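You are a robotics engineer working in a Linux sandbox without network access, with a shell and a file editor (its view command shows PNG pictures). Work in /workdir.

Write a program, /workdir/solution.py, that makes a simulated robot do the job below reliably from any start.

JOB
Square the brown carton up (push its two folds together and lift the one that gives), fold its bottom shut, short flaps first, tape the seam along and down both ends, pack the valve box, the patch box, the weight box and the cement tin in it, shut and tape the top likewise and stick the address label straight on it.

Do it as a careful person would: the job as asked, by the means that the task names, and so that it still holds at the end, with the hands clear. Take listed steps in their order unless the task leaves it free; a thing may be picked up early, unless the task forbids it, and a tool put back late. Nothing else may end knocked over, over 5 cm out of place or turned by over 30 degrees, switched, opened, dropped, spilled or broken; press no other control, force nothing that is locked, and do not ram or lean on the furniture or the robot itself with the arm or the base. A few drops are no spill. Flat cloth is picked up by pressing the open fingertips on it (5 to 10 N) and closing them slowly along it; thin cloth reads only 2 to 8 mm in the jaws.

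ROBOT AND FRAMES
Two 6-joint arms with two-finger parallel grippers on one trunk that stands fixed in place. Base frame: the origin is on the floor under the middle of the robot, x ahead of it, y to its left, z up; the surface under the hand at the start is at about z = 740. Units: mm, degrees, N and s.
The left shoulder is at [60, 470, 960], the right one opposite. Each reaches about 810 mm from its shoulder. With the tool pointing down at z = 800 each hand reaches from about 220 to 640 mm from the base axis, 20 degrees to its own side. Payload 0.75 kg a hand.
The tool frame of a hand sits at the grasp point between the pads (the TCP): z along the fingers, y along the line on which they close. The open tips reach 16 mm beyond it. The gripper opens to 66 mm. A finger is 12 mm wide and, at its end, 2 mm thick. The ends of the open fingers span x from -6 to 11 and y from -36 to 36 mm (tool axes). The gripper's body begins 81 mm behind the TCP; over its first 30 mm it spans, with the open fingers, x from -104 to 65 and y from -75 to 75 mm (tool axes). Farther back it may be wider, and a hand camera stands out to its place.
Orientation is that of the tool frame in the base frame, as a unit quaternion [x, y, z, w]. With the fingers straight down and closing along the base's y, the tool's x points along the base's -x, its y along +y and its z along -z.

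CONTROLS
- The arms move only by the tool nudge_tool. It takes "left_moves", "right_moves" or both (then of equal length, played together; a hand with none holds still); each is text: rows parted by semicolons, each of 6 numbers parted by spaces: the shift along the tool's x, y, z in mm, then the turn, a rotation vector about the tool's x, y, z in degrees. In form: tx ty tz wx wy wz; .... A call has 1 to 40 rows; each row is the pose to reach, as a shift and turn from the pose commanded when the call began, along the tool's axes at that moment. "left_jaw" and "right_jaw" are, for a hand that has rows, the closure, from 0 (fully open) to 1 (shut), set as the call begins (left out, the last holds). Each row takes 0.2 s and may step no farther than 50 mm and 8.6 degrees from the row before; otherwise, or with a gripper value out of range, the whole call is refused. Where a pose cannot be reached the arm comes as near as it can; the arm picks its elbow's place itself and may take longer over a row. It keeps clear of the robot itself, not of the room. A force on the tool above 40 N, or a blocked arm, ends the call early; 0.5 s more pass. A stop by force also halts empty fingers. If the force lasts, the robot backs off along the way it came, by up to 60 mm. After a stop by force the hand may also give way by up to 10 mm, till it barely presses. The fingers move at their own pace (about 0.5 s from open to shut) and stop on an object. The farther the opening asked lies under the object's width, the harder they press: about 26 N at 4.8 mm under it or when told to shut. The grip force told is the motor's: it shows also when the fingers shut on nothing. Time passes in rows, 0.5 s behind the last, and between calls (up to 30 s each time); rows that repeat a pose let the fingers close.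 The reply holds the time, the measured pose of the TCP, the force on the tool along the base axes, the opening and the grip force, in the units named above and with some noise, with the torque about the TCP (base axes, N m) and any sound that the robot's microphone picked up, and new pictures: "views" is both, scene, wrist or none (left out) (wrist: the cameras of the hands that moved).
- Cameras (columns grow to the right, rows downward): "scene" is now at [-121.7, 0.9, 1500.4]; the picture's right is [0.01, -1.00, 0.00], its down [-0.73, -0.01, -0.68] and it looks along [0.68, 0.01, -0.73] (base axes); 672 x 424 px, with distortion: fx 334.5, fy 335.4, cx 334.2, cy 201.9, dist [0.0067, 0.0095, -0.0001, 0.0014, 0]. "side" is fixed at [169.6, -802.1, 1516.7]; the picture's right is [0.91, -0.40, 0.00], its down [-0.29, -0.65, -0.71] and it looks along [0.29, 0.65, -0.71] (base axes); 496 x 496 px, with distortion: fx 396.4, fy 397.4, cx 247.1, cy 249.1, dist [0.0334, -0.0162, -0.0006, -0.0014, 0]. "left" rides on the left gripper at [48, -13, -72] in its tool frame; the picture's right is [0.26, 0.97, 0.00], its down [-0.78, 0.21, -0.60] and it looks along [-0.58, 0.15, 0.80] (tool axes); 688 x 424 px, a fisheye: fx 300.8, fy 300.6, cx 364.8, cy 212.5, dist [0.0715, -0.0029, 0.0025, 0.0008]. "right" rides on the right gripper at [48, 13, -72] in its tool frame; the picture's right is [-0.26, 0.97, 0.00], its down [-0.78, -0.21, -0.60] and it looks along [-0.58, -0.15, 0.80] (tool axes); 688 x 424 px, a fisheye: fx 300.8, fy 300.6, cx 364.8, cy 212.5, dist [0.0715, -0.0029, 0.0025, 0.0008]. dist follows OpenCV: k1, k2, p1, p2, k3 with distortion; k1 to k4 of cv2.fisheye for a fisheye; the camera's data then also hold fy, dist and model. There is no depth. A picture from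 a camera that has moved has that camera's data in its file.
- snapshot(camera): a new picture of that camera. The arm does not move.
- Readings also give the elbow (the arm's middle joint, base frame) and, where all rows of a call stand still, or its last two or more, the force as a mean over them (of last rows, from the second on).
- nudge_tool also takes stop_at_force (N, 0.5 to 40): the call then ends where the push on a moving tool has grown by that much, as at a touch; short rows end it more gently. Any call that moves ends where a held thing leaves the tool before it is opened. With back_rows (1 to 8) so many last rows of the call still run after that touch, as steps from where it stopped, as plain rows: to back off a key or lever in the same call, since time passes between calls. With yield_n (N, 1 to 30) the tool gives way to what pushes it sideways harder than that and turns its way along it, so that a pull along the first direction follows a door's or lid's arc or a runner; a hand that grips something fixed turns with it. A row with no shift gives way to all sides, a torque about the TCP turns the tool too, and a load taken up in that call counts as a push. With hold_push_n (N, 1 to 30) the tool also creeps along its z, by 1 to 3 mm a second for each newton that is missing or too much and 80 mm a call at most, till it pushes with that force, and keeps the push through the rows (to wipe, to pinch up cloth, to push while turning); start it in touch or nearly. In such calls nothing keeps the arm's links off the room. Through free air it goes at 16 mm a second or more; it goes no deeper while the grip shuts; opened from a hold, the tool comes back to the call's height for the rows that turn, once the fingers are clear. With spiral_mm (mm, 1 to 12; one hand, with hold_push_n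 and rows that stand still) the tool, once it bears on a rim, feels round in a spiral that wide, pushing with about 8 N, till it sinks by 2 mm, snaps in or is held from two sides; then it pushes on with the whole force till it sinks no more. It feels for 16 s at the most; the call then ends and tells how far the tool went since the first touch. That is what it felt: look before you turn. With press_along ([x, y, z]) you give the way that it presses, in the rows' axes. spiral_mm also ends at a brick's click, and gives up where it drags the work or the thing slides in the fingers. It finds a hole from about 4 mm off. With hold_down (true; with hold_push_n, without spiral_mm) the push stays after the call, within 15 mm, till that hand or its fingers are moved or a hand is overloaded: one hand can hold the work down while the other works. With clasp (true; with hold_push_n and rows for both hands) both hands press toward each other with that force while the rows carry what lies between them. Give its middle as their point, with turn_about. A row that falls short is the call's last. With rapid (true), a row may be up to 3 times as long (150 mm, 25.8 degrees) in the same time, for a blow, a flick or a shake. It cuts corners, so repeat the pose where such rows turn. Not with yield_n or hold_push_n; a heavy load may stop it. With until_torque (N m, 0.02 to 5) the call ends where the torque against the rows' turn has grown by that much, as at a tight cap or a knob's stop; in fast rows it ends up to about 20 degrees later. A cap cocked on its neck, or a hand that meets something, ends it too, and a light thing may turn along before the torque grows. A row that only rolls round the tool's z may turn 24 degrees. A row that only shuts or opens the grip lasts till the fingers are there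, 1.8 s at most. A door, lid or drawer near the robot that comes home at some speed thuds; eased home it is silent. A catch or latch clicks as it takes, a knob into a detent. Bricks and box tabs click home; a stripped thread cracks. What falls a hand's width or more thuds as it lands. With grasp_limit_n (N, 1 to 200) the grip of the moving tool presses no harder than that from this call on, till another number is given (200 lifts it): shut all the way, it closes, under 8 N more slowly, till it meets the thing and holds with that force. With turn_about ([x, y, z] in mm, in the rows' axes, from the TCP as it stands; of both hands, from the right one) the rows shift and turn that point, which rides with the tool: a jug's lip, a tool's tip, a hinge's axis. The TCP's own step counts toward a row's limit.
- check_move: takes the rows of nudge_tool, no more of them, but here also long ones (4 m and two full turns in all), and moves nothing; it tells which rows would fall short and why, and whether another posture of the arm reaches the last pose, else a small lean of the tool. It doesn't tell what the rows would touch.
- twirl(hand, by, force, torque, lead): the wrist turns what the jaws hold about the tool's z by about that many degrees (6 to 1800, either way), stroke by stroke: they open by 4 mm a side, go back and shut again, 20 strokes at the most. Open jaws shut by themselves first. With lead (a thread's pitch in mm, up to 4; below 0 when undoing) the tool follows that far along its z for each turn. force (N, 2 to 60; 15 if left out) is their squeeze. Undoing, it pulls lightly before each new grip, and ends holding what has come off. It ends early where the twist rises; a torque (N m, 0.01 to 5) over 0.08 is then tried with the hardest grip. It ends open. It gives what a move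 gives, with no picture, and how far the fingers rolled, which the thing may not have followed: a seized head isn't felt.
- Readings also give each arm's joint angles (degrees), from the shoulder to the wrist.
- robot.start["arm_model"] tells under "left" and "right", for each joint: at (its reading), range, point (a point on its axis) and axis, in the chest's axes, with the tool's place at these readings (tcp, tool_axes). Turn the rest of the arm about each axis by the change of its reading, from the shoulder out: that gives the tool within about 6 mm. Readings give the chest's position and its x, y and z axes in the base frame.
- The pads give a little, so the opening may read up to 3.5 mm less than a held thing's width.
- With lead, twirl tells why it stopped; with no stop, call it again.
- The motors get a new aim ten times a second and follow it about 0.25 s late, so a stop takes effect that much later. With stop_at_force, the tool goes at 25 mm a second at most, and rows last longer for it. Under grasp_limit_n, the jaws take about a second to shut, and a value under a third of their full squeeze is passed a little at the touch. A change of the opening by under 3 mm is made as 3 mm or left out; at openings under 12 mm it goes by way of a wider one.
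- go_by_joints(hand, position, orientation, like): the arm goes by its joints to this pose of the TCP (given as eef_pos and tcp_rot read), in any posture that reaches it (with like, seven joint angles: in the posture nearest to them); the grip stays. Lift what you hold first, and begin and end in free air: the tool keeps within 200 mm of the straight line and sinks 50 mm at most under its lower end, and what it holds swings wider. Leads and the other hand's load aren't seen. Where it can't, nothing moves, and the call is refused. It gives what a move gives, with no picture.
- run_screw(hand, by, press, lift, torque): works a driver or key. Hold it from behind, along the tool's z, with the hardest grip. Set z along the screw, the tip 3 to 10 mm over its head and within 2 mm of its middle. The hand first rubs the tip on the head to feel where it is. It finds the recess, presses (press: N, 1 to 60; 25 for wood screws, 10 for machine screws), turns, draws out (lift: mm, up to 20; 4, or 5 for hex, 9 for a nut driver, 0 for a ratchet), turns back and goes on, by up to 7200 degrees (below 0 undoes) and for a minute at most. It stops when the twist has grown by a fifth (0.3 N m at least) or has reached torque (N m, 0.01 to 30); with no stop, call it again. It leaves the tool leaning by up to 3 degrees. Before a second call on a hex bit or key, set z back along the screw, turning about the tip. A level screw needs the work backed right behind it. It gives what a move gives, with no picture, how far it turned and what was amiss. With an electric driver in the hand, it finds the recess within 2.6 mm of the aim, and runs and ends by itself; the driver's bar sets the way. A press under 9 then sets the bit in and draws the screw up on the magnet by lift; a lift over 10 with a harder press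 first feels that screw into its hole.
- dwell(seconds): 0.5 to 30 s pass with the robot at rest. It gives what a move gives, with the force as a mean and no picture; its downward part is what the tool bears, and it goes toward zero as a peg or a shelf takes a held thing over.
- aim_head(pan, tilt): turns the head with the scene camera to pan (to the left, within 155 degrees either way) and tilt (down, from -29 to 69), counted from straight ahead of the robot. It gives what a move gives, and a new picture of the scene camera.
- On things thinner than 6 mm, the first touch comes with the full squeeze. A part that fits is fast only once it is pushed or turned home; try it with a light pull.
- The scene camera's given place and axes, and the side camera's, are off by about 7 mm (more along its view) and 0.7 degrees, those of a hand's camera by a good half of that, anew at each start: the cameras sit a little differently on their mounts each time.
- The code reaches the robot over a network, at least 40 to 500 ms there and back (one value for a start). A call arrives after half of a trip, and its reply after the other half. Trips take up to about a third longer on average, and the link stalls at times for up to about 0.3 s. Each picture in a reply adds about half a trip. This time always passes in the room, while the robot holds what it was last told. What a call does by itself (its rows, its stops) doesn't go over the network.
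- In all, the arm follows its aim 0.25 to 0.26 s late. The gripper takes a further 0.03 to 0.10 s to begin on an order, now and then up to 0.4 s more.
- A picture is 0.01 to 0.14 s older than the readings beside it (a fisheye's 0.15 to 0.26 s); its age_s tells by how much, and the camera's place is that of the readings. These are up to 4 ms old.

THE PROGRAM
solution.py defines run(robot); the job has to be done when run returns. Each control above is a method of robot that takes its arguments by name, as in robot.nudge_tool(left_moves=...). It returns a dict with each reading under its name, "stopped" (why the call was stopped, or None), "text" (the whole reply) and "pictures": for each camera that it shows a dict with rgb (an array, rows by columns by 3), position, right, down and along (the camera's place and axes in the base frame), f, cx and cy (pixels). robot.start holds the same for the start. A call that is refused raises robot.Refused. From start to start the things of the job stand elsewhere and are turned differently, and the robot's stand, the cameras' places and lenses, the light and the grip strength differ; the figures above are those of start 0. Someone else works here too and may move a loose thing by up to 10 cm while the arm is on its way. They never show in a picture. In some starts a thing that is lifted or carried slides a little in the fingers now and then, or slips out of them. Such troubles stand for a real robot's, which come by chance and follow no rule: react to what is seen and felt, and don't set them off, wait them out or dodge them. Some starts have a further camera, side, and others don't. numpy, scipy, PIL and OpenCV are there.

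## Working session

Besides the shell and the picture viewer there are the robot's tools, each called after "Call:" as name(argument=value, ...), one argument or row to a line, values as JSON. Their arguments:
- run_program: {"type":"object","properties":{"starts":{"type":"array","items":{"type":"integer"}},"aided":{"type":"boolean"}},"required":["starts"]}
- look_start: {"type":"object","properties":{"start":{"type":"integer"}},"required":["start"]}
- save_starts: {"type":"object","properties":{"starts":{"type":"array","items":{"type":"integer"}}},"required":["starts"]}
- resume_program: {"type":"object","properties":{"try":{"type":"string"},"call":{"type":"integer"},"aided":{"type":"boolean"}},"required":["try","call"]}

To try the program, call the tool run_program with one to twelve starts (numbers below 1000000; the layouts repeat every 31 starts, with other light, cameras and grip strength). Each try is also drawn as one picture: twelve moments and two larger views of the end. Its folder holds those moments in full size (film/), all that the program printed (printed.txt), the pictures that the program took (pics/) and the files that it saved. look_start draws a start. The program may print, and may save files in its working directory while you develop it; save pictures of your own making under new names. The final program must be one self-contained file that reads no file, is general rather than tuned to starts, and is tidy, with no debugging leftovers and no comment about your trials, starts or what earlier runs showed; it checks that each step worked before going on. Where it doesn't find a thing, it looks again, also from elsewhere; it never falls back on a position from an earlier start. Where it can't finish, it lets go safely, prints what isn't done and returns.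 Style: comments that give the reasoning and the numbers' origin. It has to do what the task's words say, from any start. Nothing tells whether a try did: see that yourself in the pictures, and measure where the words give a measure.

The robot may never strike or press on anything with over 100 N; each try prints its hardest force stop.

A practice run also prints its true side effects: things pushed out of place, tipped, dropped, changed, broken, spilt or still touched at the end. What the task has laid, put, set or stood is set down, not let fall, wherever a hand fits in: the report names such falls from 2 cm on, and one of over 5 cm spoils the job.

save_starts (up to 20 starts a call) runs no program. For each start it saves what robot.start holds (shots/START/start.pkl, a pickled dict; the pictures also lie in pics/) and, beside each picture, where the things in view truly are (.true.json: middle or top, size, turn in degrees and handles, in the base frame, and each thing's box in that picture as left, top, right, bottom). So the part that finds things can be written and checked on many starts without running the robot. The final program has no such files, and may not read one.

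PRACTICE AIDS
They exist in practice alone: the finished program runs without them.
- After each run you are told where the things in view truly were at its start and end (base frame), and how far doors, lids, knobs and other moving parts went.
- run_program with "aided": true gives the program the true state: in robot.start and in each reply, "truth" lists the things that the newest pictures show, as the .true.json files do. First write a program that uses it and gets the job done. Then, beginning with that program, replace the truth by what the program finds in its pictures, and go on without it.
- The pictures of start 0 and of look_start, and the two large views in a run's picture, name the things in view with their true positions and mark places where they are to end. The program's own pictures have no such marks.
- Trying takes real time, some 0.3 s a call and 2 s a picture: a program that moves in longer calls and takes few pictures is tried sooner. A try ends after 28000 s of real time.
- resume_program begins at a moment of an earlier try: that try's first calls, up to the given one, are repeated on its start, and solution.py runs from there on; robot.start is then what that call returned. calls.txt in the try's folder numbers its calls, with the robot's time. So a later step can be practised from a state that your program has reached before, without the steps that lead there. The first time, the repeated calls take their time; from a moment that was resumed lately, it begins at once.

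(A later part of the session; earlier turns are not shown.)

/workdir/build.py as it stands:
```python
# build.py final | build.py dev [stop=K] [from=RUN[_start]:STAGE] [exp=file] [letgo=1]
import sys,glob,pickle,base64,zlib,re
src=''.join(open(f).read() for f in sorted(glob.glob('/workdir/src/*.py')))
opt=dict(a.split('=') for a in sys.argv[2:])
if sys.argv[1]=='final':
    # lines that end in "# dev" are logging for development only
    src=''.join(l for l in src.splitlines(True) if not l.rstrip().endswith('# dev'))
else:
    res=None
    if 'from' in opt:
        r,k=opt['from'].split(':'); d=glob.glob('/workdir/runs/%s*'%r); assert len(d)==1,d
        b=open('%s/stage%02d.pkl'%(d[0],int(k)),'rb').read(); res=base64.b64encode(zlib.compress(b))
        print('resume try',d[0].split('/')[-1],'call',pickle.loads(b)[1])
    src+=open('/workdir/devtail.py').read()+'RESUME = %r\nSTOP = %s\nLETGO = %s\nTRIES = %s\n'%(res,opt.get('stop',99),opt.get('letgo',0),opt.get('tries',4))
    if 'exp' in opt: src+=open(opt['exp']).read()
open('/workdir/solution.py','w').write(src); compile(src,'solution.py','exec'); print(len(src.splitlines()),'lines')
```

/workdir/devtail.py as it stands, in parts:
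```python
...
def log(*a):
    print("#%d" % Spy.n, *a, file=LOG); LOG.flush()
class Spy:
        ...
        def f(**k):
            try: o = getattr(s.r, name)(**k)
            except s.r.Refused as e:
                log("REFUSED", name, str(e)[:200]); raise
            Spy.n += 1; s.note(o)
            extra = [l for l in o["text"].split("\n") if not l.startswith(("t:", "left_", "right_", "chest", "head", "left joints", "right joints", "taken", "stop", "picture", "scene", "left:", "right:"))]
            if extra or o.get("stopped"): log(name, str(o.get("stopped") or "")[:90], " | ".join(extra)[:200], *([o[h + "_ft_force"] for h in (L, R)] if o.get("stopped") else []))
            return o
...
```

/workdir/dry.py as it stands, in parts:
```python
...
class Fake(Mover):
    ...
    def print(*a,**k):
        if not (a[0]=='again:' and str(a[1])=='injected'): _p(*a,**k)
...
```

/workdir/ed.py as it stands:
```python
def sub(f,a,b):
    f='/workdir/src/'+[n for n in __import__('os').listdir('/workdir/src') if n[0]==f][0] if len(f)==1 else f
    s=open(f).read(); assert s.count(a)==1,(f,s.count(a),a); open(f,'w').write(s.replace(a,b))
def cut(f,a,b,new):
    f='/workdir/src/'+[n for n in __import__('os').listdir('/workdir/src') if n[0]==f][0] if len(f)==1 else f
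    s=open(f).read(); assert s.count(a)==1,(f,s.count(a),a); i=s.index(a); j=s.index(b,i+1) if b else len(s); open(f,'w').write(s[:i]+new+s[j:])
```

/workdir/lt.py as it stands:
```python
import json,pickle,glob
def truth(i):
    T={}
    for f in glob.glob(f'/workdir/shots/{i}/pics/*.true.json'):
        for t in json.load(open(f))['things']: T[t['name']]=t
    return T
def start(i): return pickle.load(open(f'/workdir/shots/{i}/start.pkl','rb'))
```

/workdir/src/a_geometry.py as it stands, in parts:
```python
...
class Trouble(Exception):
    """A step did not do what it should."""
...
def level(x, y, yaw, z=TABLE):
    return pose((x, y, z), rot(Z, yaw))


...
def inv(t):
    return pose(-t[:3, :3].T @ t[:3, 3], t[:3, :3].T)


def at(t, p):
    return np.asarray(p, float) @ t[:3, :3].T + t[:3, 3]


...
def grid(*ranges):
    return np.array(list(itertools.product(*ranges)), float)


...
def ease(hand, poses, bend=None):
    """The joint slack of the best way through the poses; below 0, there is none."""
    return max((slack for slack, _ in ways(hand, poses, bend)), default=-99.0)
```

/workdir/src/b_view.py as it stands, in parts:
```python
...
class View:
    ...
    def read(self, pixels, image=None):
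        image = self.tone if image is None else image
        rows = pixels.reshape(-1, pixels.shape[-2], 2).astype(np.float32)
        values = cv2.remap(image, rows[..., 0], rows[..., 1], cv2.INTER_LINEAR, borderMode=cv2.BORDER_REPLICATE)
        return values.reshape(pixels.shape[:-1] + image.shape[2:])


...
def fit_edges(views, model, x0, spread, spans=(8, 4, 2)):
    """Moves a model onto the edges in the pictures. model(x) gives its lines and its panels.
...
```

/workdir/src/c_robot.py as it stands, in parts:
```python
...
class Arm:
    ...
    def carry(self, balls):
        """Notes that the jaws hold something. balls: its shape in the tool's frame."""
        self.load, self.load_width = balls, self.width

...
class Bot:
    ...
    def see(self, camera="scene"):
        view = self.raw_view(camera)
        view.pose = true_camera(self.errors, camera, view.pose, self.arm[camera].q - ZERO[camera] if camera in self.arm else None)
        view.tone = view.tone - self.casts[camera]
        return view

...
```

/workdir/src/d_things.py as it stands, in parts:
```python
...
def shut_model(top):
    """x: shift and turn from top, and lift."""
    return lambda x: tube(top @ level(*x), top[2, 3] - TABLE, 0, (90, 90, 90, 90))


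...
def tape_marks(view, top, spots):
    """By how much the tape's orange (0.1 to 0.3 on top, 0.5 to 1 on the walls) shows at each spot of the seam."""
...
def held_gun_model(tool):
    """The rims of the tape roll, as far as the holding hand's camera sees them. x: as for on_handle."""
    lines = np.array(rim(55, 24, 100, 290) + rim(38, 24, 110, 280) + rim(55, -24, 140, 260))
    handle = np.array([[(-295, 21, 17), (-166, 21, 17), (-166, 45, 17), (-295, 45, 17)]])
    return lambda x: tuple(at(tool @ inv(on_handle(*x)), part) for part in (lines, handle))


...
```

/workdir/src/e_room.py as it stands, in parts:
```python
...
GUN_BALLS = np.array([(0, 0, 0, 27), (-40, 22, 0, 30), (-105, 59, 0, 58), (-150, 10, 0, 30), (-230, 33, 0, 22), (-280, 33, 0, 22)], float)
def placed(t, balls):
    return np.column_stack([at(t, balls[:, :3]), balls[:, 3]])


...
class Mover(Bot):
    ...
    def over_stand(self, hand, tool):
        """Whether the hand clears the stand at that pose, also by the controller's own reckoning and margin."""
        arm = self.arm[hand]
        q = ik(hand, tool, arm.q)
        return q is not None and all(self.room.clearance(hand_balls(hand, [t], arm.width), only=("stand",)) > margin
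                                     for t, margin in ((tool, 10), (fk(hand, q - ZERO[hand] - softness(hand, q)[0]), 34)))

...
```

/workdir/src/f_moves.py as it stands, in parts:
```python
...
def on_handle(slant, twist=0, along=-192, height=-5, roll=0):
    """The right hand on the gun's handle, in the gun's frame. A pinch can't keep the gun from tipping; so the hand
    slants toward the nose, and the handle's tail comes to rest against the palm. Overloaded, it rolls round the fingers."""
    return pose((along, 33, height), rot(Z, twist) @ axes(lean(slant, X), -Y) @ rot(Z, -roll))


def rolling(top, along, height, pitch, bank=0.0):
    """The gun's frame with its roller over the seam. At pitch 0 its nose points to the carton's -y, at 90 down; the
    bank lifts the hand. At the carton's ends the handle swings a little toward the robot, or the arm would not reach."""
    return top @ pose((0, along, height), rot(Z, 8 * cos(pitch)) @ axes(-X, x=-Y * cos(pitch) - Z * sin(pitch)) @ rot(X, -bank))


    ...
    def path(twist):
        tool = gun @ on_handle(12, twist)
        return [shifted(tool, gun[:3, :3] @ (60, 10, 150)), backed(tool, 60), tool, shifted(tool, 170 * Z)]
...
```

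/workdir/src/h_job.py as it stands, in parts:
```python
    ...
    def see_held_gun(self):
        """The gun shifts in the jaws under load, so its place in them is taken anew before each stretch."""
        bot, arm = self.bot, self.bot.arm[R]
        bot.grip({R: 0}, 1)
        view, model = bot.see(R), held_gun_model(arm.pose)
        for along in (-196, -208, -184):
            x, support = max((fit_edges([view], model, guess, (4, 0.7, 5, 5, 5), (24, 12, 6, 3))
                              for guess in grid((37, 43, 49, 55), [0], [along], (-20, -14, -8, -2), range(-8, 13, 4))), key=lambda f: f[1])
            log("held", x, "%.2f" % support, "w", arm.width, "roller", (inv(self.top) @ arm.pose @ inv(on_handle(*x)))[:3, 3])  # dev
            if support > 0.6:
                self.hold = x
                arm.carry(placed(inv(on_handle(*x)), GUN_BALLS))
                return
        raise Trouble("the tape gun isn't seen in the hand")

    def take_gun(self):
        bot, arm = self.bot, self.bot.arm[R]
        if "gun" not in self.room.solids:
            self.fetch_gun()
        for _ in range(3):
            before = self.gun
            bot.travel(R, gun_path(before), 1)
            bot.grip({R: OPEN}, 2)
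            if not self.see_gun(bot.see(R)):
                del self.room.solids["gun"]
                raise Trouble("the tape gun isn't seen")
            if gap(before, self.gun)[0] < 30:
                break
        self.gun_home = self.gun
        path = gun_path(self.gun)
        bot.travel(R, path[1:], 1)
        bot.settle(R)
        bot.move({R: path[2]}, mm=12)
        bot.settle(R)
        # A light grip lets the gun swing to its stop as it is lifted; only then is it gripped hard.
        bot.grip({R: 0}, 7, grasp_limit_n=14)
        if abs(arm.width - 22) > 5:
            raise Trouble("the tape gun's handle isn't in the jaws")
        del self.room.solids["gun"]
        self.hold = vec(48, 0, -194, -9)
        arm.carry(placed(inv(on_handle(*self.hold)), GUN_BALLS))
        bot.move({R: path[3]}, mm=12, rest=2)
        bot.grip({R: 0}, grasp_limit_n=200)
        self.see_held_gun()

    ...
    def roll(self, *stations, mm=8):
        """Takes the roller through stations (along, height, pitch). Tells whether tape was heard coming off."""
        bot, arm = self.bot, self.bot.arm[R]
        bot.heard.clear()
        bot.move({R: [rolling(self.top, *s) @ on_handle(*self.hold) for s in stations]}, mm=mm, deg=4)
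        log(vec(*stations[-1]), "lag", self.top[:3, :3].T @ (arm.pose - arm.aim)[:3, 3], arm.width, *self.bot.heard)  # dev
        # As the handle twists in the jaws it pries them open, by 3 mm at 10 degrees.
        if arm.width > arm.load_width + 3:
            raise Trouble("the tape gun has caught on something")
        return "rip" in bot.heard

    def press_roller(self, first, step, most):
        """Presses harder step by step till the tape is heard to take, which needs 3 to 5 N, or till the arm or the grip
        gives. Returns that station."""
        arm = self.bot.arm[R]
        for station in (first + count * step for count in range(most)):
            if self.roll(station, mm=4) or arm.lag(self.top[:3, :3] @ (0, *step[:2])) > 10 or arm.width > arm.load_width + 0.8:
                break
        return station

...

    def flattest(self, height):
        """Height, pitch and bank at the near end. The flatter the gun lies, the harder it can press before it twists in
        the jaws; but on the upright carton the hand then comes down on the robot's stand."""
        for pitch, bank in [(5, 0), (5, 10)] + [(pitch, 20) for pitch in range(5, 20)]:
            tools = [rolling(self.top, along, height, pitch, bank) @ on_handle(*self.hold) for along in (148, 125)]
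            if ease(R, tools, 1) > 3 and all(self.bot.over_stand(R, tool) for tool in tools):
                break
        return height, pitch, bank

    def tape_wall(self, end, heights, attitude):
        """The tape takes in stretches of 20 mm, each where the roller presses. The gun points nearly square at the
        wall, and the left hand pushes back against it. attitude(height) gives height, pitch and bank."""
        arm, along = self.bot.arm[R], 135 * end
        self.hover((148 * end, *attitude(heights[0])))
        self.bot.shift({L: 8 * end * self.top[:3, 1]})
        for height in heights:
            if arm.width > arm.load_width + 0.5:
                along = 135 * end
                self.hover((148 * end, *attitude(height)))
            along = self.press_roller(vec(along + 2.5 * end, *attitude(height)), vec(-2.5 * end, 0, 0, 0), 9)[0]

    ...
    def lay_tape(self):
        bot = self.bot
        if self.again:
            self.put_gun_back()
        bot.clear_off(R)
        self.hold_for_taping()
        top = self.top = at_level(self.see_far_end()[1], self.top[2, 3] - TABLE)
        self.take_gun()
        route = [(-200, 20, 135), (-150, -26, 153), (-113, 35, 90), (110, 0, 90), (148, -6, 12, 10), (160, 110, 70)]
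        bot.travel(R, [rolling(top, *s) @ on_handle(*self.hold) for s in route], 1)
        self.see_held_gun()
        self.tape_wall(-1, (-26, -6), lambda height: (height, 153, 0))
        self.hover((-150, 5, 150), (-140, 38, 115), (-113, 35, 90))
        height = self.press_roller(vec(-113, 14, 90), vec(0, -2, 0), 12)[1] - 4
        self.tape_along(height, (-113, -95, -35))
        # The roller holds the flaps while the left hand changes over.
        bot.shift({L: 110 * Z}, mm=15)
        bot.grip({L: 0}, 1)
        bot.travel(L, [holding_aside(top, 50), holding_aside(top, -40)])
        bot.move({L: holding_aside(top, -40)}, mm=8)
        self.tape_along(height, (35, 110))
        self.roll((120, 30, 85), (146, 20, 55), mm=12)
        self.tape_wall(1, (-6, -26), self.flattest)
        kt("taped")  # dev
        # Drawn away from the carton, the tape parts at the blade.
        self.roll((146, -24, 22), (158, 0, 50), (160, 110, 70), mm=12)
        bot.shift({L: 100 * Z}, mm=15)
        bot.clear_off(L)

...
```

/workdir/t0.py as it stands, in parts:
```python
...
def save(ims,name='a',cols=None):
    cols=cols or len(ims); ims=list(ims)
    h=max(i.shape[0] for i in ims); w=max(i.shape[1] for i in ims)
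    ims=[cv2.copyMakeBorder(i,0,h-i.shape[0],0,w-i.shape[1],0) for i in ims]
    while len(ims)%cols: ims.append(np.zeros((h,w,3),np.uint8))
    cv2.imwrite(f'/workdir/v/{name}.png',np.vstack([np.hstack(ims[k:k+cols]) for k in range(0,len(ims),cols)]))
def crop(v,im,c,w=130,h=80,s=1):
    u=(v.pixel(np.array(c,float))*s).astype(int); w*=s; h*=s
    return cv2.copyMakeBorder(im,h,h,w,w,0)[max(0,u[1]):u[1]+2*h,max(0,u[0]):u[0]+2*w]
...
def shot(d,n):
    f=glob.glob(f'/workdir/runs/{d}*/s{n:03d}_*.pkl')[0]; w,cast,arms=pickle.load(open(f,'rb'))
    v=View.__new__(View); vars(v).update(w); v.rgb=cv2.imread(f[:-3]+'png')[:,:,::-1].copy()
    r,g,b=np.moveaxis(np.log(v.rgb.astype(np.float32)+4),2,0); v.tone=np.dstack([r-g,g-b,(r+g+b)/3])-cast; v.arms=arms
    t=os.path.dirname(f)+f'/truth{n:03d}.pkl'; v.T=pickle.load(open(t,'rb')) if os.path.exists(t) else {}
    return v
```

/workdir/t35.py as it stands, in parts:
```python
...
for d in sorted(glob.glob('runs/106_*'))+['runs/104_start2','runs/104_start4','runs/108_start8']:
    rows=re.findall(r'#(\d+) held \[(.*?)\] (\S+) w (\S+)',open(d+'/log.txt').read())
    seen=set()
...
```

```bash
cd /workdir; cat > e5.py <<'E'
from ed import *
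cut('h','''        view, model = bot.see(R), held_gun_model(arm.pose)''','''    def take_gun(self):''','''        view, model, fits = bot.see(R), held_gun_model(arm.pose), []
        for along in (-196, -208, -184):
            guesses = grid((37, 43, 49, 55), [0], [along], (-20, -14, -8, -2), range(-8, 13, 4))
            fits += [fit_edges([view], model, guess, (4, 0.7, 5, 5, 5), (24, 12, 6, 3)) for guess in guesses]
            x, support = max(fits, key=lambda f: f[1])
            log("held", x, "%.2f" % support, "w", arm.width, "roller", (inv(self.top) @ arm.pose @ inv(on_handle(*x)))[:3, 3])  # dev
            if support > 0.72:
                break
        if support < 0.58:
            raise Trouble("the tape gun isn't seen in the hand")
        self.hold = x
        arm.carry(placed(inv(on_handle(*x)), GUN_BALLS))

''')
sub('h','''(arm.pose - arm.aim)[:3, 3], arm.width, *self.bot.heard)  # dev''','''(arm.pose - arm.aim)[:3, 3], "at", (inv(self.top) @ arm.pose @ inv(on_handle(*self.hold)))[:3, 3], arm.width, *self.bot.heard)  # dev''')
sub('h','arm.width > arm.load_width + 0.8:','arm.width > arm.load_width + 0.5:')
cut('h','''    def flattest(self, height):''','''    def tape_wall(''','''    def flattest(self, height):
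        """Height, pitch and bank at the near end. The flatter the gun lies, the harder it can press before it twists in
        the jaws; but on the upright carton the hand then comes down on the robot's stand. With the bank, the gun's
        weight keeps the handle's tail against the palm."""
        for pitch in range(5, 20):
            tools = [rolling(self.top, along, height, pitch, 20) @ on_handle(*self.hold) for along in (148, 125)]
            if ease(R, tools, 1) > 3 and all(self.bot.over_stand(R, tool) for tool in tools):
                break
        return height, pitch, 20

''')
sub('h','(148, -6, 12, 10), (160, 110, 70)]','(148, -6, 10, 20), (160, 110, 70)]')
E
python3 e5.py; python3 build.py dev from=106_start24:7 tries=2 stop=9; cat src/c_robot.py | sed -n 120,300p; cat src/e_room.py | sed -n 90,231p
```

```text
resume try 106_start24 call 257
2670 lines
        self.force, self.width = np.array(reply[h + "_ft_force"], float), reply[h + "_grip_width"]

    def carry(self, balls):
        """Notes that the jaws hold something. balls: its shape in the tool's frame."""
        self.load, self.load_width = balls, self.width

    def lag(self, way):
        """By how many mm the hand trails its aim in that direction; the arm gives 0.4 to 2 mm for each newton."""
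        return (self.aim - self.pose)[:3, 3] @ unit(way)

    def halt(self):
        """The controller's aim is now near where the hand has got to; only a joint move makes it known exactly again."""
        self.aim, self.told, self.bias, self.adrift = self.pose.copy(), self.read.copy(), np.zeros(6), True

    def aimed_joints(self):
        q = ik(self.hand, self.aim, self.q)
        return self.q if q is None else q

    def order(self, q, before):
        """The joint readings to ask for, so that the arm gets from before to q."""
        self.side = np.clip(self.side + (q - before) / 0.15, -1, 1)
        self.bias = self.bias * np.exp(-np.abs(q - before).max() / 40)
        sag, friction = softness(self.hand, q)
        return q - ZERO[self.hand] - sag + self.side * friction + self.bias


class Bot:
    def __init__(self, robot):
        self.robot = robot
        self.arm = {hand: Arm(hand) for hand in (L, R)}
        self.errors = np.zeros(len(SPREAD))
        self.casts = {}
        self.reply, self.heard = None, []
        self.take(robot.start)
        for arm in self.arm.values():
            arm.halt()

    def take(self, reply):
        self.reply = reply
        self.heard += re.findall(r"\w+", " ".join(re.findall(r"heard:(.*)", reply.get("text", ""))))
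        for arm in self.arm.values():
            if arm.hand + "_eef_pos" in reply:
                arm.take(reply)
            # After any stop the controller holds both arms where they are.
            if reply.get("stopped"):
                arm.halt()

    def call(self, control, **arguments):
        try:
            self.take(getattr(self.robot, control)(**arguments))
        except self.robot.Refused as refusal:
            raise Trouble(f"{control} was refused: {refusal}") from None
        stopped = str(self.reply.get("stopped") or "")
        for hand, arm in self.arm.items():
            if arm.load is not None and (arm.width < arm.load_width - 12 or f"{hand} hand): the held thing left" in stopped):
                arm.load = None
                raise Trouble(f"the {hand} hand has lost what it held")
        if stopped:
            raise Trouble(f"a move was {stopped}")
        short = re.findall(r"(left|right) hand out of reach", self.reply.get("text", "")) if control == "nudge_tool" else []
        for hand in short:
            self.arm[hand].halt()
        if short:
            raise Trouble(f"the {short[0]} arm fell short")

    def jump(self, hand, q):
        """Goes by the joints: the only way to bend the wrist the other way."""
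        arm = self.arm[hand]
        order = arm.order(q, arm.q)
        told = fk(hand, order)
        self.call("go_by_joints", hand=hand, position=told[:3, 3].tolist(), like=np.insert(order, 2, 0).tolist(),
                  orientation=Rotation.from_matrix(told[:3, :3]).as_quat().tolist())
        arm.aim, arm.told, arm.adrift = fk(hand, q), told, False

    def send(self, paths, jaws=None, rest=0, **options):
        """Plays the hands' poses together, one a row, and then rests for some rows. jaws: openings in mm."""
        count = max(map(len, paths.values())) + rest
        paths = {hand: (list(path) + [path[-1]] * count)[:count] for hand, path in paths.items()}
        orders = {}
        for hand, path in paths.items():
            arm = self.arm[hand]
            first = arm.aimed_joints()
            joints = follow(hand, path, first)
            if joints is None:
                raise Trouble(f"the {hand} arm can't reach {path[-1][:3, 3].round()}")
            orders[hand] = [arm.told] + [fk(hand, arm.order(q, before)) for before, q in zip([first] + joints, joints)]
        for hand, opening in (jaws or {}).items():
            self.arm[hand].jaw = opening
            options[hand + "_jaw"] = float(np.clip(1 - opening / OPEN, 0, 1))
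        rows = []
        for k in range(count):
            parts = max(len(between(order[k], order[k + 1], 49, 8.4)) for order in orders.values())
            rows += [(k, {hand: blend(order[k], order[k + 1], (i + 1) / parts) for hand, order in orders.items()}) for i in range(parts)]
        for begin in range(0, len(rows), 40):
            batch = rows[begin:begin + 40]
            for hand in paths:
                arm = self.arm[hand]
                steps = [inv(arm.told) @ row[hand] for _, row in batch]
                options[hand + "_moves"] = ";".join(" ".join(f"{v:.3f}" for v in (*t[:3, 3], *logr(t[:3, :3]))) for t in steps)
                arm.told, arm.aim = batch[-1][1][hand], paths[hand][batch[-1][0]]
            self.call("nudge_tool", **options)

    def move(self, goals, mm=30, deg=6, **options):
        """Straight lines to a pose, or through a list of them; the hands pass their corners together."""
        goals = {hand: [self.arm[hand].aim] + (goal if isinstance(goal, list) else [goal]) for hand, goal in goals.items()}
        paths = {hand: [] for hand in goals}
        for k in range(1, max(map(len, goals.values()))):
            legs = {hand: (goal[min(k, len(goal)) - 1], goal[min(k, len(goal) - 1)]) for hand, goal in goals.items()}
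            count = max(len(between(a, b, mm, deg)) for a, b in legs.values())
            for hand, (a, b) in legs.items():
                paths[hand] += [blend(a, b, (i + 1) / count) for i in range(count)]
        self.send(paths, **options)

    def shift(self, shifts, **options):
        self.move({hand: shifted(self.arm[hand].aim, d) for hand, d in shifts.items()}, **options)

    def settle(self, *hands):
        """Makes up for what friction has left. Only for hands in free air: in touch it would press."""
        for hand in hands:
            arm = self.arm[hand]
            miss = arm.aimed_joints() - arm.q
            off = np.abs(miss) > 0.12
            arm.bias = arm.bias + miss * (off & (miss * arm.side > 0))
            arm.side = np.where(off, np.sign(miss), arm.side)
        self.send({hand: [self.arm[hand].aim] for hand in hands}, rest=1)

    def press(self, steps, gives, most=12):
        """Moves hands on step by step till each trails by its give, or reads 30 N: at 40 the controller would stop."""
        def bears(hand):
            arm = self.arm[hand]
            return arm.lag(steps[hand]) > (gives[hand] if norm(arm.force) < 30 else 2)

        for _ in range(most):
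            steps = {hand: step for hand, step in steps.items() if not bears(hand)}
            if not steps:
                return
            self.shift(steps, mm=3)
        raise Trouble("a hand meets nothing where it should")

    def grip(self, jaws, rows=4, **options):
        self.send({hand: [self.arm[hand].aim] * rows for hand in jaws}, jaws, **options)

    def raw_view(self, camera):
        self.call("snapshot", camera=camera)
        return View(self.reply["pictures"][camera])

    def see(self, camera="scene"):
        view = self.raw_view(camera)
        view.pose = true_camera(self.errors, camera, view.pose, self.arm[camera].q - ZERO[camera] if camera in self.arm else None)
        view.tone = view.tone - self.casts[camera]
        return view

    def survey(self):
        for hand, arm in self.arm.items():
            self.jump(hand, arm.q)
        shots = []
        for k in range(len(SURVEY)):
            self.send({hand: joint_line(hand, arm.aimed_joints(), ik(hand, survey_pose(hand, k), arm.q))
                       for hand, arm in self.arm.items()}, rest=2)
            shots += [(hand, self.raw_view(hand), arm.q) for hand, arm in self.arm.items()]
            for pan, tilt in HEAD_SURVEY * (k == 1):
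                self.call("aim_head", pan=pan, tilt=tilt)
                shots.append(("scene", self.raw_view("scene"), None))
        pickle.dump([(n, {k: x for k, x in vars(v).items() if k != "tone"}, q) for n, v, q in shots], open("shots.pkl", "wb"))  # dev
        self.errors, miss = calibrate(shots)
        if miss > 1.0:
            raise Trouble("the cameras' pictures don't agree")
        for hand, arm in self.arm.items():
            zero, aimed = self.errors[FIRST[hand]:][:6], arm.aimed_joints()
            ZERO[hand], arm.q, arm.aim = zero, arm.q + zero, fk(hand, aimed + zero)
            arm.pose = fk(hand, arm.q)
        for name, view, q in shots:
            view.pose = true_camera(self.errors, name, view.pose, q)
        self.casts = {camera: colour_cast([view for name, view, _ in shots if name == camera]) for camera in FIRST}


def joint_line(hand, a, b):
    """The tool's poses while the joints go evenly from a to b, a row apart."""
    fine = [fk(hand, a + (b - a) * k / 12) for k in range(13)]
    count = max(1, math.ceil(12 * max(max(d / 42, r / 7.5) for d, r in map(gap, fine, fine[1:]))), math.ceil(np.abs(b - a).max() / 12))
    return [fk(hand, a + (b - a) * (k + 1) / count) for k in range(count)]
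        # The picture board and the stock cartons stand at the bench's back; nothing of the job lies as far.
        self.solids["back"] = [Solid(np.eye(4), (self.front + 422, -1200, 0), (1200, 900, 1150))]
        taken = ~bare & (xs > self.front + 20)[:, None] & (ys < self.left - 15) & (ys > self.left - 1280)
        taken = cv2.morphologyEx(cv2.morphologyEx(taken.astype(np.uint8), cv2.MORPH_OPEN, disc(5)), cv2.MORPH_CLOSE, disc(9))
        self.solids["spares"] = []
        for contour in cv2.findContours(taken, cv2.RETR_EXTERNAL, cv2.CHAIN_APPROX_NONE)[0]:
            if cv2.contourArea(contour) > 80:
                points = np.column_stack([xs[contour[:, 0, 1]], ys[contour[:, 0, 0]], np.full(len(contour), TABLE)])
                middle, radius = cv2.minEnclosingCircle(np.float32(points[:, :2]))
                # A patch includes the bench that the thing hides; a spare roll of tape is taken at its real size.
                x, miss = fit_outline(view, view.pixel(points), lambda x: ring(*x, 54, (TABLE, TABLE + 48)), [middle], 99)
                if miss < 9:
                    middle, radius = x, 57
                self.solids["spares"].append(Solid(level(*middle, 0), (-radius, -radius, 0), (radius, radius, 50), radius))


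def aside(q, bend):
    """The wrist 1300 mm up and near the shoulder: there the hand clears the open carton however it is turned."""
    return np.r_[10, -15, 95, q[3], math.copysign(bend, q[4]), q[5]]


def detours(hand, q):
    """Postures to pass through on the way to or from q: lifted, drawn in, and aside with the wrist bent either way."""
    lifted = [ik(hand, shifted(fk(hand, q), (-back, 0, up)), q) for back, up in ((0, 70), (0, 160), (60, 160), (100, 260))]
    drawn_in = [np.r_[q[0], shoulder, 95, aside(q, bend)[3:]] for shoulder in (-15, -35) for bend in (q[4], 90)]
    found = lifted + drawn_in + [q - vec(0, 20, 0, 0, 0, 0), aside(q, q[4]), aside(q, 25)]
    return [p for p in found if p is not None and p[4] * q[4] > 0 and slack_of_joints(hand, p) > 0] + [aside(q, 25) * (1, 1, 1, 1, -1, 1)]


class Mover(Bot):
    """The robot in its room: it finds ways that touch nothing."""

    def __init__(self, robot):
        super().__init__(robot)
        self.room = Room()

    def room_for(self, hand, q):
        """How near the arm comes to anything, the bench and the other arm included."""
        balls = arm_balls(self.arm[hand], q)
        other = self.arm[R if hand == L else L]
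        others = arm_balls(other, other.q)
        apart = np.linalg.norm(balls[:, None, :3] - others[:, :3], axis=2) - balls[:, 3:] - others[:, 3]
        return min(self.room.clearance(balls), apart.min(), np.min(balls[:, 2] - balls[:, 3]) - TABLE)

    def over_stand(self, hand, tool):
        """Whether the hand clears the stand at that pose, also by the controller's own reckoning and margin."""
        arm = self.arm[hand]
        q = ik(hand, tool, arm.q)
        return q is not None and all(self.room.clearance(hand_balls(hand, [t], arm.width), only=("stand",)) > margin
                                     for t, margin in ((tool, 10), (fk(hand, q - ZERO[hand] - softness(hand, q)[0]), 34)))

    def route(self, hand, start, goal):
        """The shortest chain of postures that leaves 25 mm of room, or else nearly as much as there is at its ends."""
        stops = [start, goal] + detours(hand, start) + detours(hand, goal)
        far = np.abs(np.array(stops)[:, None] - stops).max(2)

        @functools.cache
        def room(i, j):
            a, b = stops[i], stops[j]
            # The controller picks the way on which the wrist bends over; it is only sure where no other joint moves.
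            if a[4] * b[4] < 0 and np.delete(a - b, 4).any():
                return -999
            return min(self.room_for(hand, a + (b - a) * s) for s in np.linspace(0, 1, 2 + int(far[i, j] // 4)))

        most = min(25, room(0, 0) - 3, room(1, 1) - 3)
        for wanted in (most, min(most, 12), min(most, 5)):
            queue, reached = [(0, 0, [0])], set()
            while queue:
                _, length, way = heapq.heappop(queue)
                last = way[-1]
                if last not in reached and (last == 0 or room(way[-2], last) >= wanted):
                    if last == 1:
                        return [stops[k] for k in way]
                    reached.add(last)
                    for k in set(range(len(stops))) - reached:
                        heapq.heappush(queue, (length + far[last, k] + far[k, 1], length + far[last, k] + 10, way + [k]))
        raise Trouble(f"no free way for the {hand} arm")

    def go(self, hand, goal):
        """To the joint angles goal."""
        arm = self.arm[hand]
        if arm.adrift:
            self.jump(hand, arm.q)
        route = self.route(hand, arm.aimed_joints(), goal)
        poses = []
        for a, b in zip(route, route[1:]):
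            if a[4] * b[4] > 0:
                poses += joint_line(hand, a, b)
            else:
                self.send({hand: poses})
                self.jump(hand, b)
                poses = []
        self.send({hand: poses})

    def travel(self, hand, path, bend=None):
        """To the first of the poses, in a posture that carries through all of them."""
        now = self.arm[hand].q
        options = [(slack, q) for slack, q in ways(hand, path, bend) if slack > -2]
        if not options:
            raise Trouble(f"the {hand} arm can't reach {path[0][:3, 3].round()}")
        self.go(hand, max(options, key=lambda o: min(o[0], 10) - 0.01 * np.abs(o[1] - now).sum())[1])

    def clear_off(self, *hands):
        """High up and out of the head camera's view of the bench."""
        for hand in hands:
            self.go(hand, aside(self.arm[hand].aimed_joints(), 45))

    def back_off(self, hand):
        """Out of touch after trouble, as far as the arm reaches. A level hand may be round a flap, and first draws
        back; any other goes straight up, as it would drag the carton otherwise."""
        arm = self.arm[hand]
        if arm.load is None and arm.jaw == 0:
            self.grip({hand: min(OPEN, arm.width + 20)})
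        for way in [-35 * arm.aim[:3, 2]] * bool(arm.aim[2, 2] > -0.5) + [max(0, 1060 - arm.aim[2, 3]) * Z]:
            poses = between(arm.aim, shifted(arm.aim, way), 12)
            while poses and (ease(hand, poses, arm.q[4]) < -1 or self.room.clearance(hand_balls(hand, poses[-1:]), only=("stand",)) < 0):
                poses.pop()
            if poses:
                self.send({hand: poses})

    def look_from(self, hand, eyes, spot):
        """The hand's picture of a spot, from the first of the eyes that there are reach and room for, or None."""
        def margin(tool):
            return min(ease(hand, [tool]), self.room.clearance(hand_balls(hand, [tool])) - 10)

        for eye in eyes:
            tool = max((eye_at(hand, eye, spot, (cos(roll), sin(roll), 0)) for roll in range(0, 360, 30)), key=margin)
            if margin(tool) > 5:
                self.travel(hand, [tool])
                self.grip({hand: OPEN}, 3)
                return self.see(hand)
        return None

    def views(self, hand, spots):
        """The head's picture; then, for as long as more are asked for, the hand's from over each spot (x, y)."""
        self.clear_off(hand)
        yield self.see()
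        for spot in (vec(*spot, TABLE) for spot in spots):
            home = unit((SHOULDER[hand] - spot) * (1, 1, 0))
            view = self.look_from(hand, [spot + 340 * Z + off * home for off in (20, 70, 120, 170, 220)], spot)
            if view is not None:
                yield view
```

Call:
resume_program(
  try="106_start24",
  call=257,
  aided=true,
)

```text
start 24: the program ran to its end; ended at 644 s after 82 calls; force stops 0; side effects: none; picture: runs/109_start24/film.png
truly, at the start (base frame, mm): valve box middle [314.0, 68.0, 761.0], turned -11.0 degrees; brown carton inside top [436.0, -171.0, 828.0], turned -94.0 degrees; patch box middle [338.0, 211.0, 756.0], turned -79.0 degrees; weight box middle [474.0, 192.0, 757.0], turned -9.0 degrees; cement tin middle [423.0, 14.0, 766.0], turned 105.0 degrees; address label middle [513.0, 69.0, 815.0], turned -88.0 degrees; brown carton left bottom flap middle [393.0, -133.0, 749.0], turned to 0.0 degrees (shut 90.0, open 0.0); brown carton front bottom flap middle [386.0, -167.0, 742.0], turned to 0.0 degrees (shut 90.0, open 0.0); brown carton left wall middle [483.0, -140.0, 749.0], turned to 2.0 degrees (shut 90.0, open 0.0); brown carton back bottom flap middle [374.0, -337.0, 752.0], turned to 0.0 degrees (shut 90.0, open 0.0); brown carton right bottom flap middle [375.0, -372.0, 745.0], turned to -0.0 degrees (shut 90.0, open 0.0); brown carton back wall middle [467.0, -344.0, 752.0], turned to 178.0 degrees (shut 90.0, open 0.0); brown carton left top flap middle [572.0, -146.0, 749.0], turned to 0.0 degrees (shut 90.0, open 0.0); label feeder middle [539.0, 70.0, 777.0], turned -88.0 degrees; brown carton front top flap middle [574.0, -182.0, 742.0], turned to 0.0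 degrees (shut 90.0, open 0.0); brown carton right wall middle [464.0, -379.0, 745.0], turned to 2.0 degrees (shut 90.0, open 0.0)
truly, at the end (base frame, mm): brown carton middle [324.0, -235.0, 876.0], turned -46.0 degrees; valve box middle [300.0, 297.0, 761.0], turned 45.0 degrees; brown carton inside top [386.0, -174.0, 921.0], turned -46.0 degrees; patch box middle [360.0, 225.0, 756.0], turned -40.0 degrees; weight box middle [474.0, 192.0, 757.0], turned -9.0 degrees; cement tin middle [567.0, 179.0, 766.0], turned 105.0 degrees; address label middle [513.0, 69.0, 815.0], turned -88.0 degrees; brown carton right bottom flap middle [439.0, -230.0, 923.0], turned to 90.0 degrees (shut 90.0, open 0.0); brown carton right wall middle [470.0, -260.0, 876.0], turned to 90.9 degrees (shut 90.0, open 0.0); brown carton front bottom flap middle [355.0, -205.0, 927.0], turned to 90.2 degrees (shut 90.0, open 0.0); brown carton back bottom flap middle [415.0, -142.0, 927.0], turned to 90.3 degrees (shut 90.0, open 0.0); brown carton right top flap middle [470.0, -260.0, 787.0], turned to -0.1 degrees (shut 90.0, open 0.0); brown carton back wall middle [446.0, -111.0, 876.0], turned to 89.1 degrees (shut 90.0, open 0.0); brown carton left bottom flap middle [330.0, -117.0, 923.0], turned to 90.0 degrees (shut 90.0, open 0.0); brown carton front top flap middle [325.0, -234.0, 783.0], turned to 1.9 degrees (shut 90.0, open 0.0); brown carton back top flap middle [446.0, -112.0, 783.0], turned to 0.4 degrees (shut 90.0, open 0.0)
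truly, parts that move: brown carton left bottom flap turns from 90 (shut) to 0 (open) degrees: 0 at the start, 0 to 115.4 on the way, 90 at the end; brown carton front bottom flap turns from 90 (shut) to 0 (open) degrees: 0 at the start, -1.5 to 90.3 on the way, 90.2 at the end; brown carton left wall turns from 90 (shut) to 0 (open) degrees: 2 at the start, 2 to 133 on the way, 90.9 at the end; brown carton back bottom flap turns from 90 (shut) to 0 (open) degrees: 0 at the start, -1.5 to 90.3 on the way, 90.3 at the end; brown carton right bottom flap turns from 90 (shut) to 0 (open) degrees: -0 at the start, -0.1 to 118.6 on the way, 90 at the end; brown carton back wall turns from 90 (shut) to 0 (open) degrees: 178 at the start, 47 to 178 on the way, 89.1 at the end; brown carton left top flap turns from 90 (shut) to 0 (open) degrees: 0 at the start, 0 to 0.3 on the way, 0.3 at the end; brown carton front top flap turns from 90 (shut) to 0 (open) degrees: 0 at the start, -0.3 to 2.9 on the way, 1.9 at the end
reached step 9
```

```bash
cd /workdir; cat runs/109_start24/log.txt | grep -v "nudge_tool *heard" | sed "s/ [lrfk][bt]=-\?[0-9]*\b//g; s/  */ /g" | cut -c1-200
```

```text
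#258 seam hold [-1.8 9.5 3.3]
#259 standing [ 375.2 -164. 43.1 -1.2 89.6 87.6 93.3 89.1] 0.56 K [ 382.5 -171.6 876.2] yaw 44.0 l_z 0.00 h_z -1.00 th 91
#259 seam hold [-6.7 19.3 3.3]
#263 far end [ -1.1 -11.1 0.5 -0.5] 0.35
#266 gun [ 616.1 -605.3 769. ] -5 1.0
#275 held [ 51.1 -0.8 -194.2 -6.5 -0.4] 0.86 w 21.9 roller [-136. -426.5 -119.7]
#278 held [ 51.6 -0.3 -201.9 -6.5 -0.4] 0.86 w 21.6 roller [ -4.4 -192.2 12.4]
#279 [-148. -26. 153. 0.] lag [-2.4 0.3 -5.3] at [ -3.5 -148.7 -34.5] 21.6
#282 held [ 51.6 -0. -201.7 -6.8 -0.6] 0.88 w 21.6 roller [ -2.7 -147.5 -28.8]
#284 [-137.5 -26. 153. 0. ] lag [-0.3 -0. -9.5] at [ -0.2 -137.3 -34.9] 21.6
#285 [-135. -26. 153. 0.] lag [-1.4 -2.4 -8.7] at [ 0.1 -137.6 -35.2] 21.6 rip
#286 [-137.5 -6. 153. 0. ] lag [ -0.1 -0.7 -10.7] at [ 0.3 -137.6 -14.7] 21.6
#287 [-135. -6. 153. 0.] lag [-0.7 -2. -9.5] at [ 0.5 -137.3 -15.9] 21.6 rip
#288 [-113. 35. 90.] lag [ -0.6 -1.7 -10.4] at [ -5.6 -111.5 25.4] 21.6
#291 held [ 52. -0.1 -200.4 -6.6 -0. ] 0.84 w 21.6 roller [ 0.1 -111.6 33. ]
#292 [-113. 14. 90.] lag [ 0.5 3.1 -2.5] at [ 0.5 -108.8 11.7] 21.6
#293 [-113. 12. 90.] lag [-0.3 4. -1.4] at [ 0.3 -107.9 10.8] 21.6
#294 [-113. 10. 90.] lag [-0.5 3.9 1.4] at [ 1. -108.3 11.5] 21.6
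#295 [-113. 8. 90.] lag [-0.4 3.7 3.3] at [ 1.7 -108.7 11.4] 21.6 rip
#296 [-113. 4. 90.] lag [-1.5 4. 7.3] at [ 3. -109.2 11.2] 21.6
#297 [-95. 4. 90.] lag [-2.4 0.2 7. ] at [ 1.9 -95.2 10.9] 21.6 rip
#298 [-35. 4. 90.] lag [-1.5 1. 7.5] at [ 3.2 -34. 11.4] 21.6 rip rip
#303 [35. 4. 90.] lag [-0.8 0.9 8.2] at [ 4.2 35.9 12.1] 21.6 rip rip
#304 [110. 4. 90.] lag [-1.5 0.6 7.5] at [ 3.1 112.8 11.8] 21.6 rip rip
#305 [146. 20. 55.] lag [-2.7 3.5 -4. ] at [ -5. 152.2 14.7] 21.6
#306 [148. -6. 5. 20.] lag [-1.5 -0.9 -6.5] at [ -2.7 147.7 -15.1] 21.6
#309 held [ 51.3 -0.9 -201. -5.9 -0. ] 0.83 w 21.6 roller [ -0.9 147.1 -3.7]
#311 [137.5 -6. 5. 20. ] lag [ 0.2 0.6 -7.1] at [ -1.4 137.8 -11.9] 21.6
#312 [135. -6. 5. 20.] lag [ 1. 1. -6.8] at [ -0.8 135.6 -11.6] 21.6
#313 [132.5 -6. 5. 20. ] lag [ 0.3 2.2 -6.2] at [ -0.7 134.7 -12.5] 21.6
#314 [130. -6. 5. 20.] lag [-0. 4.1 -5.6] at [ -0.4 134.2 -12.4] 21.6
#315 [127.5 -6. 5. 20. ] lag [-1. 6.4 -6. ] at [ -0.3 134.4 -13.7] 21.6
#316 [125. -6. 5. 20.] lag [-2.5 8.1 -5.1] at [ -0.6 133.7 -13.4] 21.6
#317 [122.5 -6. 5. 20. ] lag [-3.4 8.9 -5.3] at [ -1.2 132.1 -13.9] 21.6
#318 [120. -6. 5. 20.] lag [-3.8 10.5 -5.8] at [ -0.8 131.2 -14.2] 21.6
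#319 [122.5 -26. 5. 20. ] lag [-3.9 7.9 -0.7] at [ -1.2 131.3 -29.9] 21.6 rip
#320 taped K [ 385.1 -172.9 876.2] yaw 44.4 l_z 0.00 h_z -1.00 th 91
#321 [160. 110. 70.] lag [-0.8 2.8 -5. ] at [ -3.6 162.8 105.1] 21.6 snap
#323 === done 7 tape the bottom cpu 6 t 612.5
#325 held [ 51.9 0. -201.1 -6.3 0. ] 0.91 w 21.6 roller [ -1.2 166.5 105.1]
#328 laid r at [ 418.7 -556.5 765.4] err [0.4 0.8 2.7] [ 0.4 -0.5 0.1] F [-1. 0.9 17. ] w 21.6
#332 gun [ 605.1 -574.7 769. ] 2 1.0
#335 standing [ 376.2 -165.2 44.2 -2.3 80.3 87.2 31. 47.8] 0.56 K [ 385. -173. 876.1] yaw 44.4 l_z -0.00 h_z -1.00 th 91
#339 far end [ -0.5 -12.4 0.3 -0.2] 0.30
#339 tape [[ 5. 4. 6. 8. 8. 9. 10. 12. 12. 13. 13. 14. 94. 80. 0. 0.]
 [ 32. 37. 42. 48. 55. 61. 64. 65. 63. 60. 61. 57. 0. 0. 116. 115.]]
#339 === done 8 put the gun back and check the bottom's tape cpu 2 t None
```

```bash
cd /workdir; cat > t36.py <<'E'
exec(open('t0.py').read())
ims=[]
for d,n,top in (('109',335,level(385,-173,44.4,927)),('108',366,level(364,-161.5,43,927)),('108',647,level(398.8,-186.2,37.3,843))):
    v=shot(d,n); im=cv2.resize(v.rgb[:,:,::-1],None,fx=5,fy=5,interpolation=cv2.INTER_CUBIC)
    ims.append(crop(v,im,at(top,(0,100,-20)),48,48,5))
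save(ims)
E
python3 t36.py
```

```text
(no output)
```

View /workdir/v/a.png

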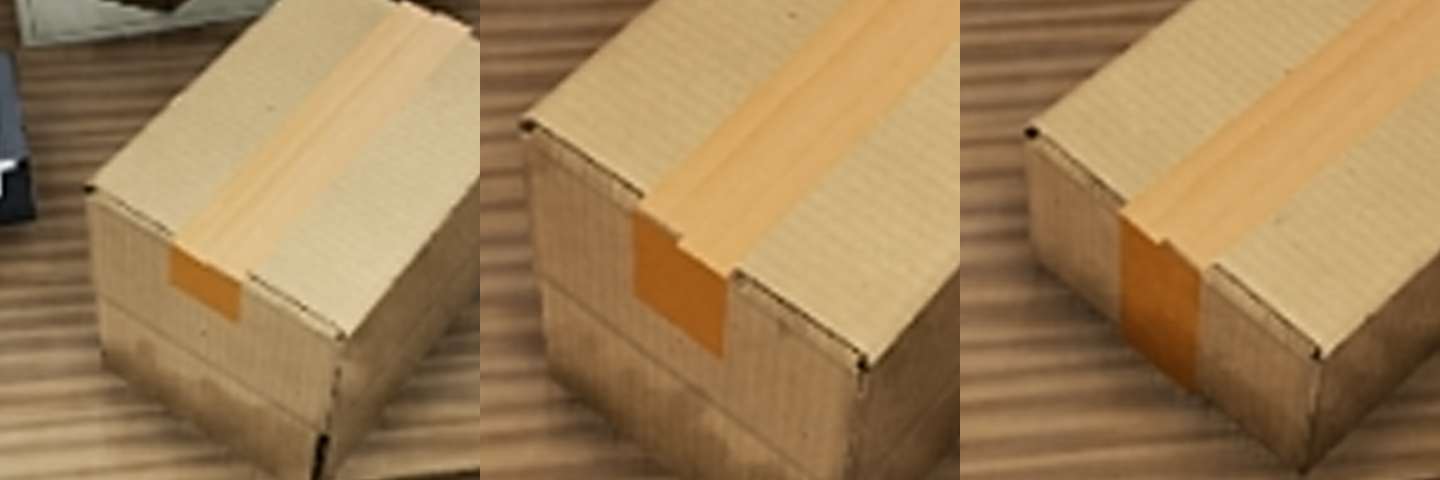

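```bash
cd /workdir; cat > t36.py <<'E'
exec(open('t0.py').read())
import re
def profile(v,top,end):
    zs=np.arange(6,-100,-2.); spots=grid([0],[125*end],zs)
    m=tape_marks(v,top,spots); on=zs[m>0.5*m.max()] if m.max()>0.3 else []
    return (on.max(),on.min(),round(m.max(),2)) if len(on) else None
for d in sorted(glob.glob('runs/10[4-9]_*')):
    if not os.path.exists(d+'/log.txt'): continue
    L_=open(d+'/log.txt').read().splitlines()
    for i,l in enumerate(L_):
        if re.match(r'#\d+ tape \[',l):
            st=[k for k in L_[:i] if re.match(r'#\d+ standing \[',k)][-1]; n=int(st.split()[0][1:]); x=np.array(re.search(r'\[(.*?)\]',st)[1].split(),float)
            z=927 if 'h_z -1' in st else 843
            top=level(*x[:3],z); v=shot(d[5:],n); n2=int(l.split()[0][1:])
            try:
                w=shot(d[5:],n2); f,s=max((fit_edges([w], shut_model(top), g, (6, 6, 2, 3), (16, 8, 4, 2)) for g in grid([0], (-8, 0, 8), [0], [2])), key=lambda f: f[1])
                far=profile(w,top@level(*f),-1)
            except Exception as e: far=repr(e)[:30]
            print(d[5:],n,z,'near',profile(v,top,1),'far',far)
E
python3 t36.py | sed 's/np.float[0-9]*//g'
```

```text
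104_start13 287 927 near ((0.0), (-36.0), (0.97)) far ((-2.0), (-38.0), (1.33))
104_start13 673 843 near ((0.0), (-98.0), (1.14)) far ((-4.0), (-98.0), (1.38))
104_start17 274 927 near ((-2.0), (-56.0), (0.99)) far ((-2.0), (-36.0), (1.37))
104_start2 285 927 near ((0.0), (-36.0), (1.0)) far ((-2.0), (-38.0), (1.28))
104_start4 281 927 near ((0.0), (-36.0), (0.92)) far ((-2.0), (-38.0), (1.18))
104_start4 592 843 near ((0.0), (-98.0), (1.08)) far ((-2.0), (-98.0), (1.5))
105_start17 543 843 near ((-4.0), (-98.0), (1.08)) far ((-4.0), (-98.0), (1.44))
106_start0 307 927 near ((-2.0), (-56.0), (1.1)) far ((0.0), (-34.0), (1.28))
106_start0 579 843 near ((-2.0), (-98.0), (1.24)) far ((-4.0), (-98.0), (1.55))
106_start1 253 927 near ((-2.0), (-54.0), (0.99)) far ((-6.0), (-44.0), (1.34))
106_start1 566 843 near ((-4.0), (-98.0), (1.13)) far ((-2.0), (-96.0), (1.57))
106_start22 318 927 near ((0.0), (-34.0), (0.89)) far ((-2.0), (-36.0), (1.23))
106_start22 596 843 near ((-2.0), (-98.0), (1.04)) far ((-2.0), (-98.0), (1.47))
106_start24 334 927 near ((-6.0), (-58.0), (0.96)) far ((-2.0), (-38.0), (1.19))
106_start24 427 927 near ((-4.0), (-56.0), (0.96)) far ((-2.0), (-38.0), (1.18))
106_start24 517 927 near ((-4.0), (-56.0), (0.94)) far ((-2.0), (-38.0), (1.15))
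106_start24 530 927 near ((-4.0), (-56.0), (0.93)) far ((-2.0), (-38.0), (1.13))
106_start24 614 927 near ((-4.0), (-56.0), (0.94)) far ((-2.0), (-38.0), (1.16))
106_start24 721 927 near ((-4.0), (-56.0), (0.94)) far ((-2.0), (-38.0), (1.09))
106_start24 734 927 near ((-4.0), (-56.0), (0.95)) far ((-2.0), (-38.0), (1.12))
106_start24 820 927 near ((-4.0), (-54.0), (0.95)) far ((-2.0), (-38.0), (1.09))
106_start5 343 927 near ((0.0), (-34.0), (0.94)) far ((-2.0), (-38.0), (1.21))
106_start5 621 843 near ((0.0), (-98.0), (1.13)) far ((-2.0), (-98.0), (1.32))
106_start8 359 927 near ((0.0), (-36.0), (1.04)) far ((-6.0), (-42.0), (1.28))
106_start8 455 927 near ((0.0), (-36.0), (1.02)) far ((-6.0), (-42.0), (1.28))
108_start8 366 927 near ((0.0), (-54.0), (1.02)) far ((-6.0), (-42.0), (1.32))
108_start8 647 843 near ((-4.0), (-98.0), (1.24)) far ((-4.0), (-98.0), (1.36))
109_start24 335 927 near ((-2.0), (-36.0), (0.95)) far ((-2.0), (-38.0), (1.18))
```

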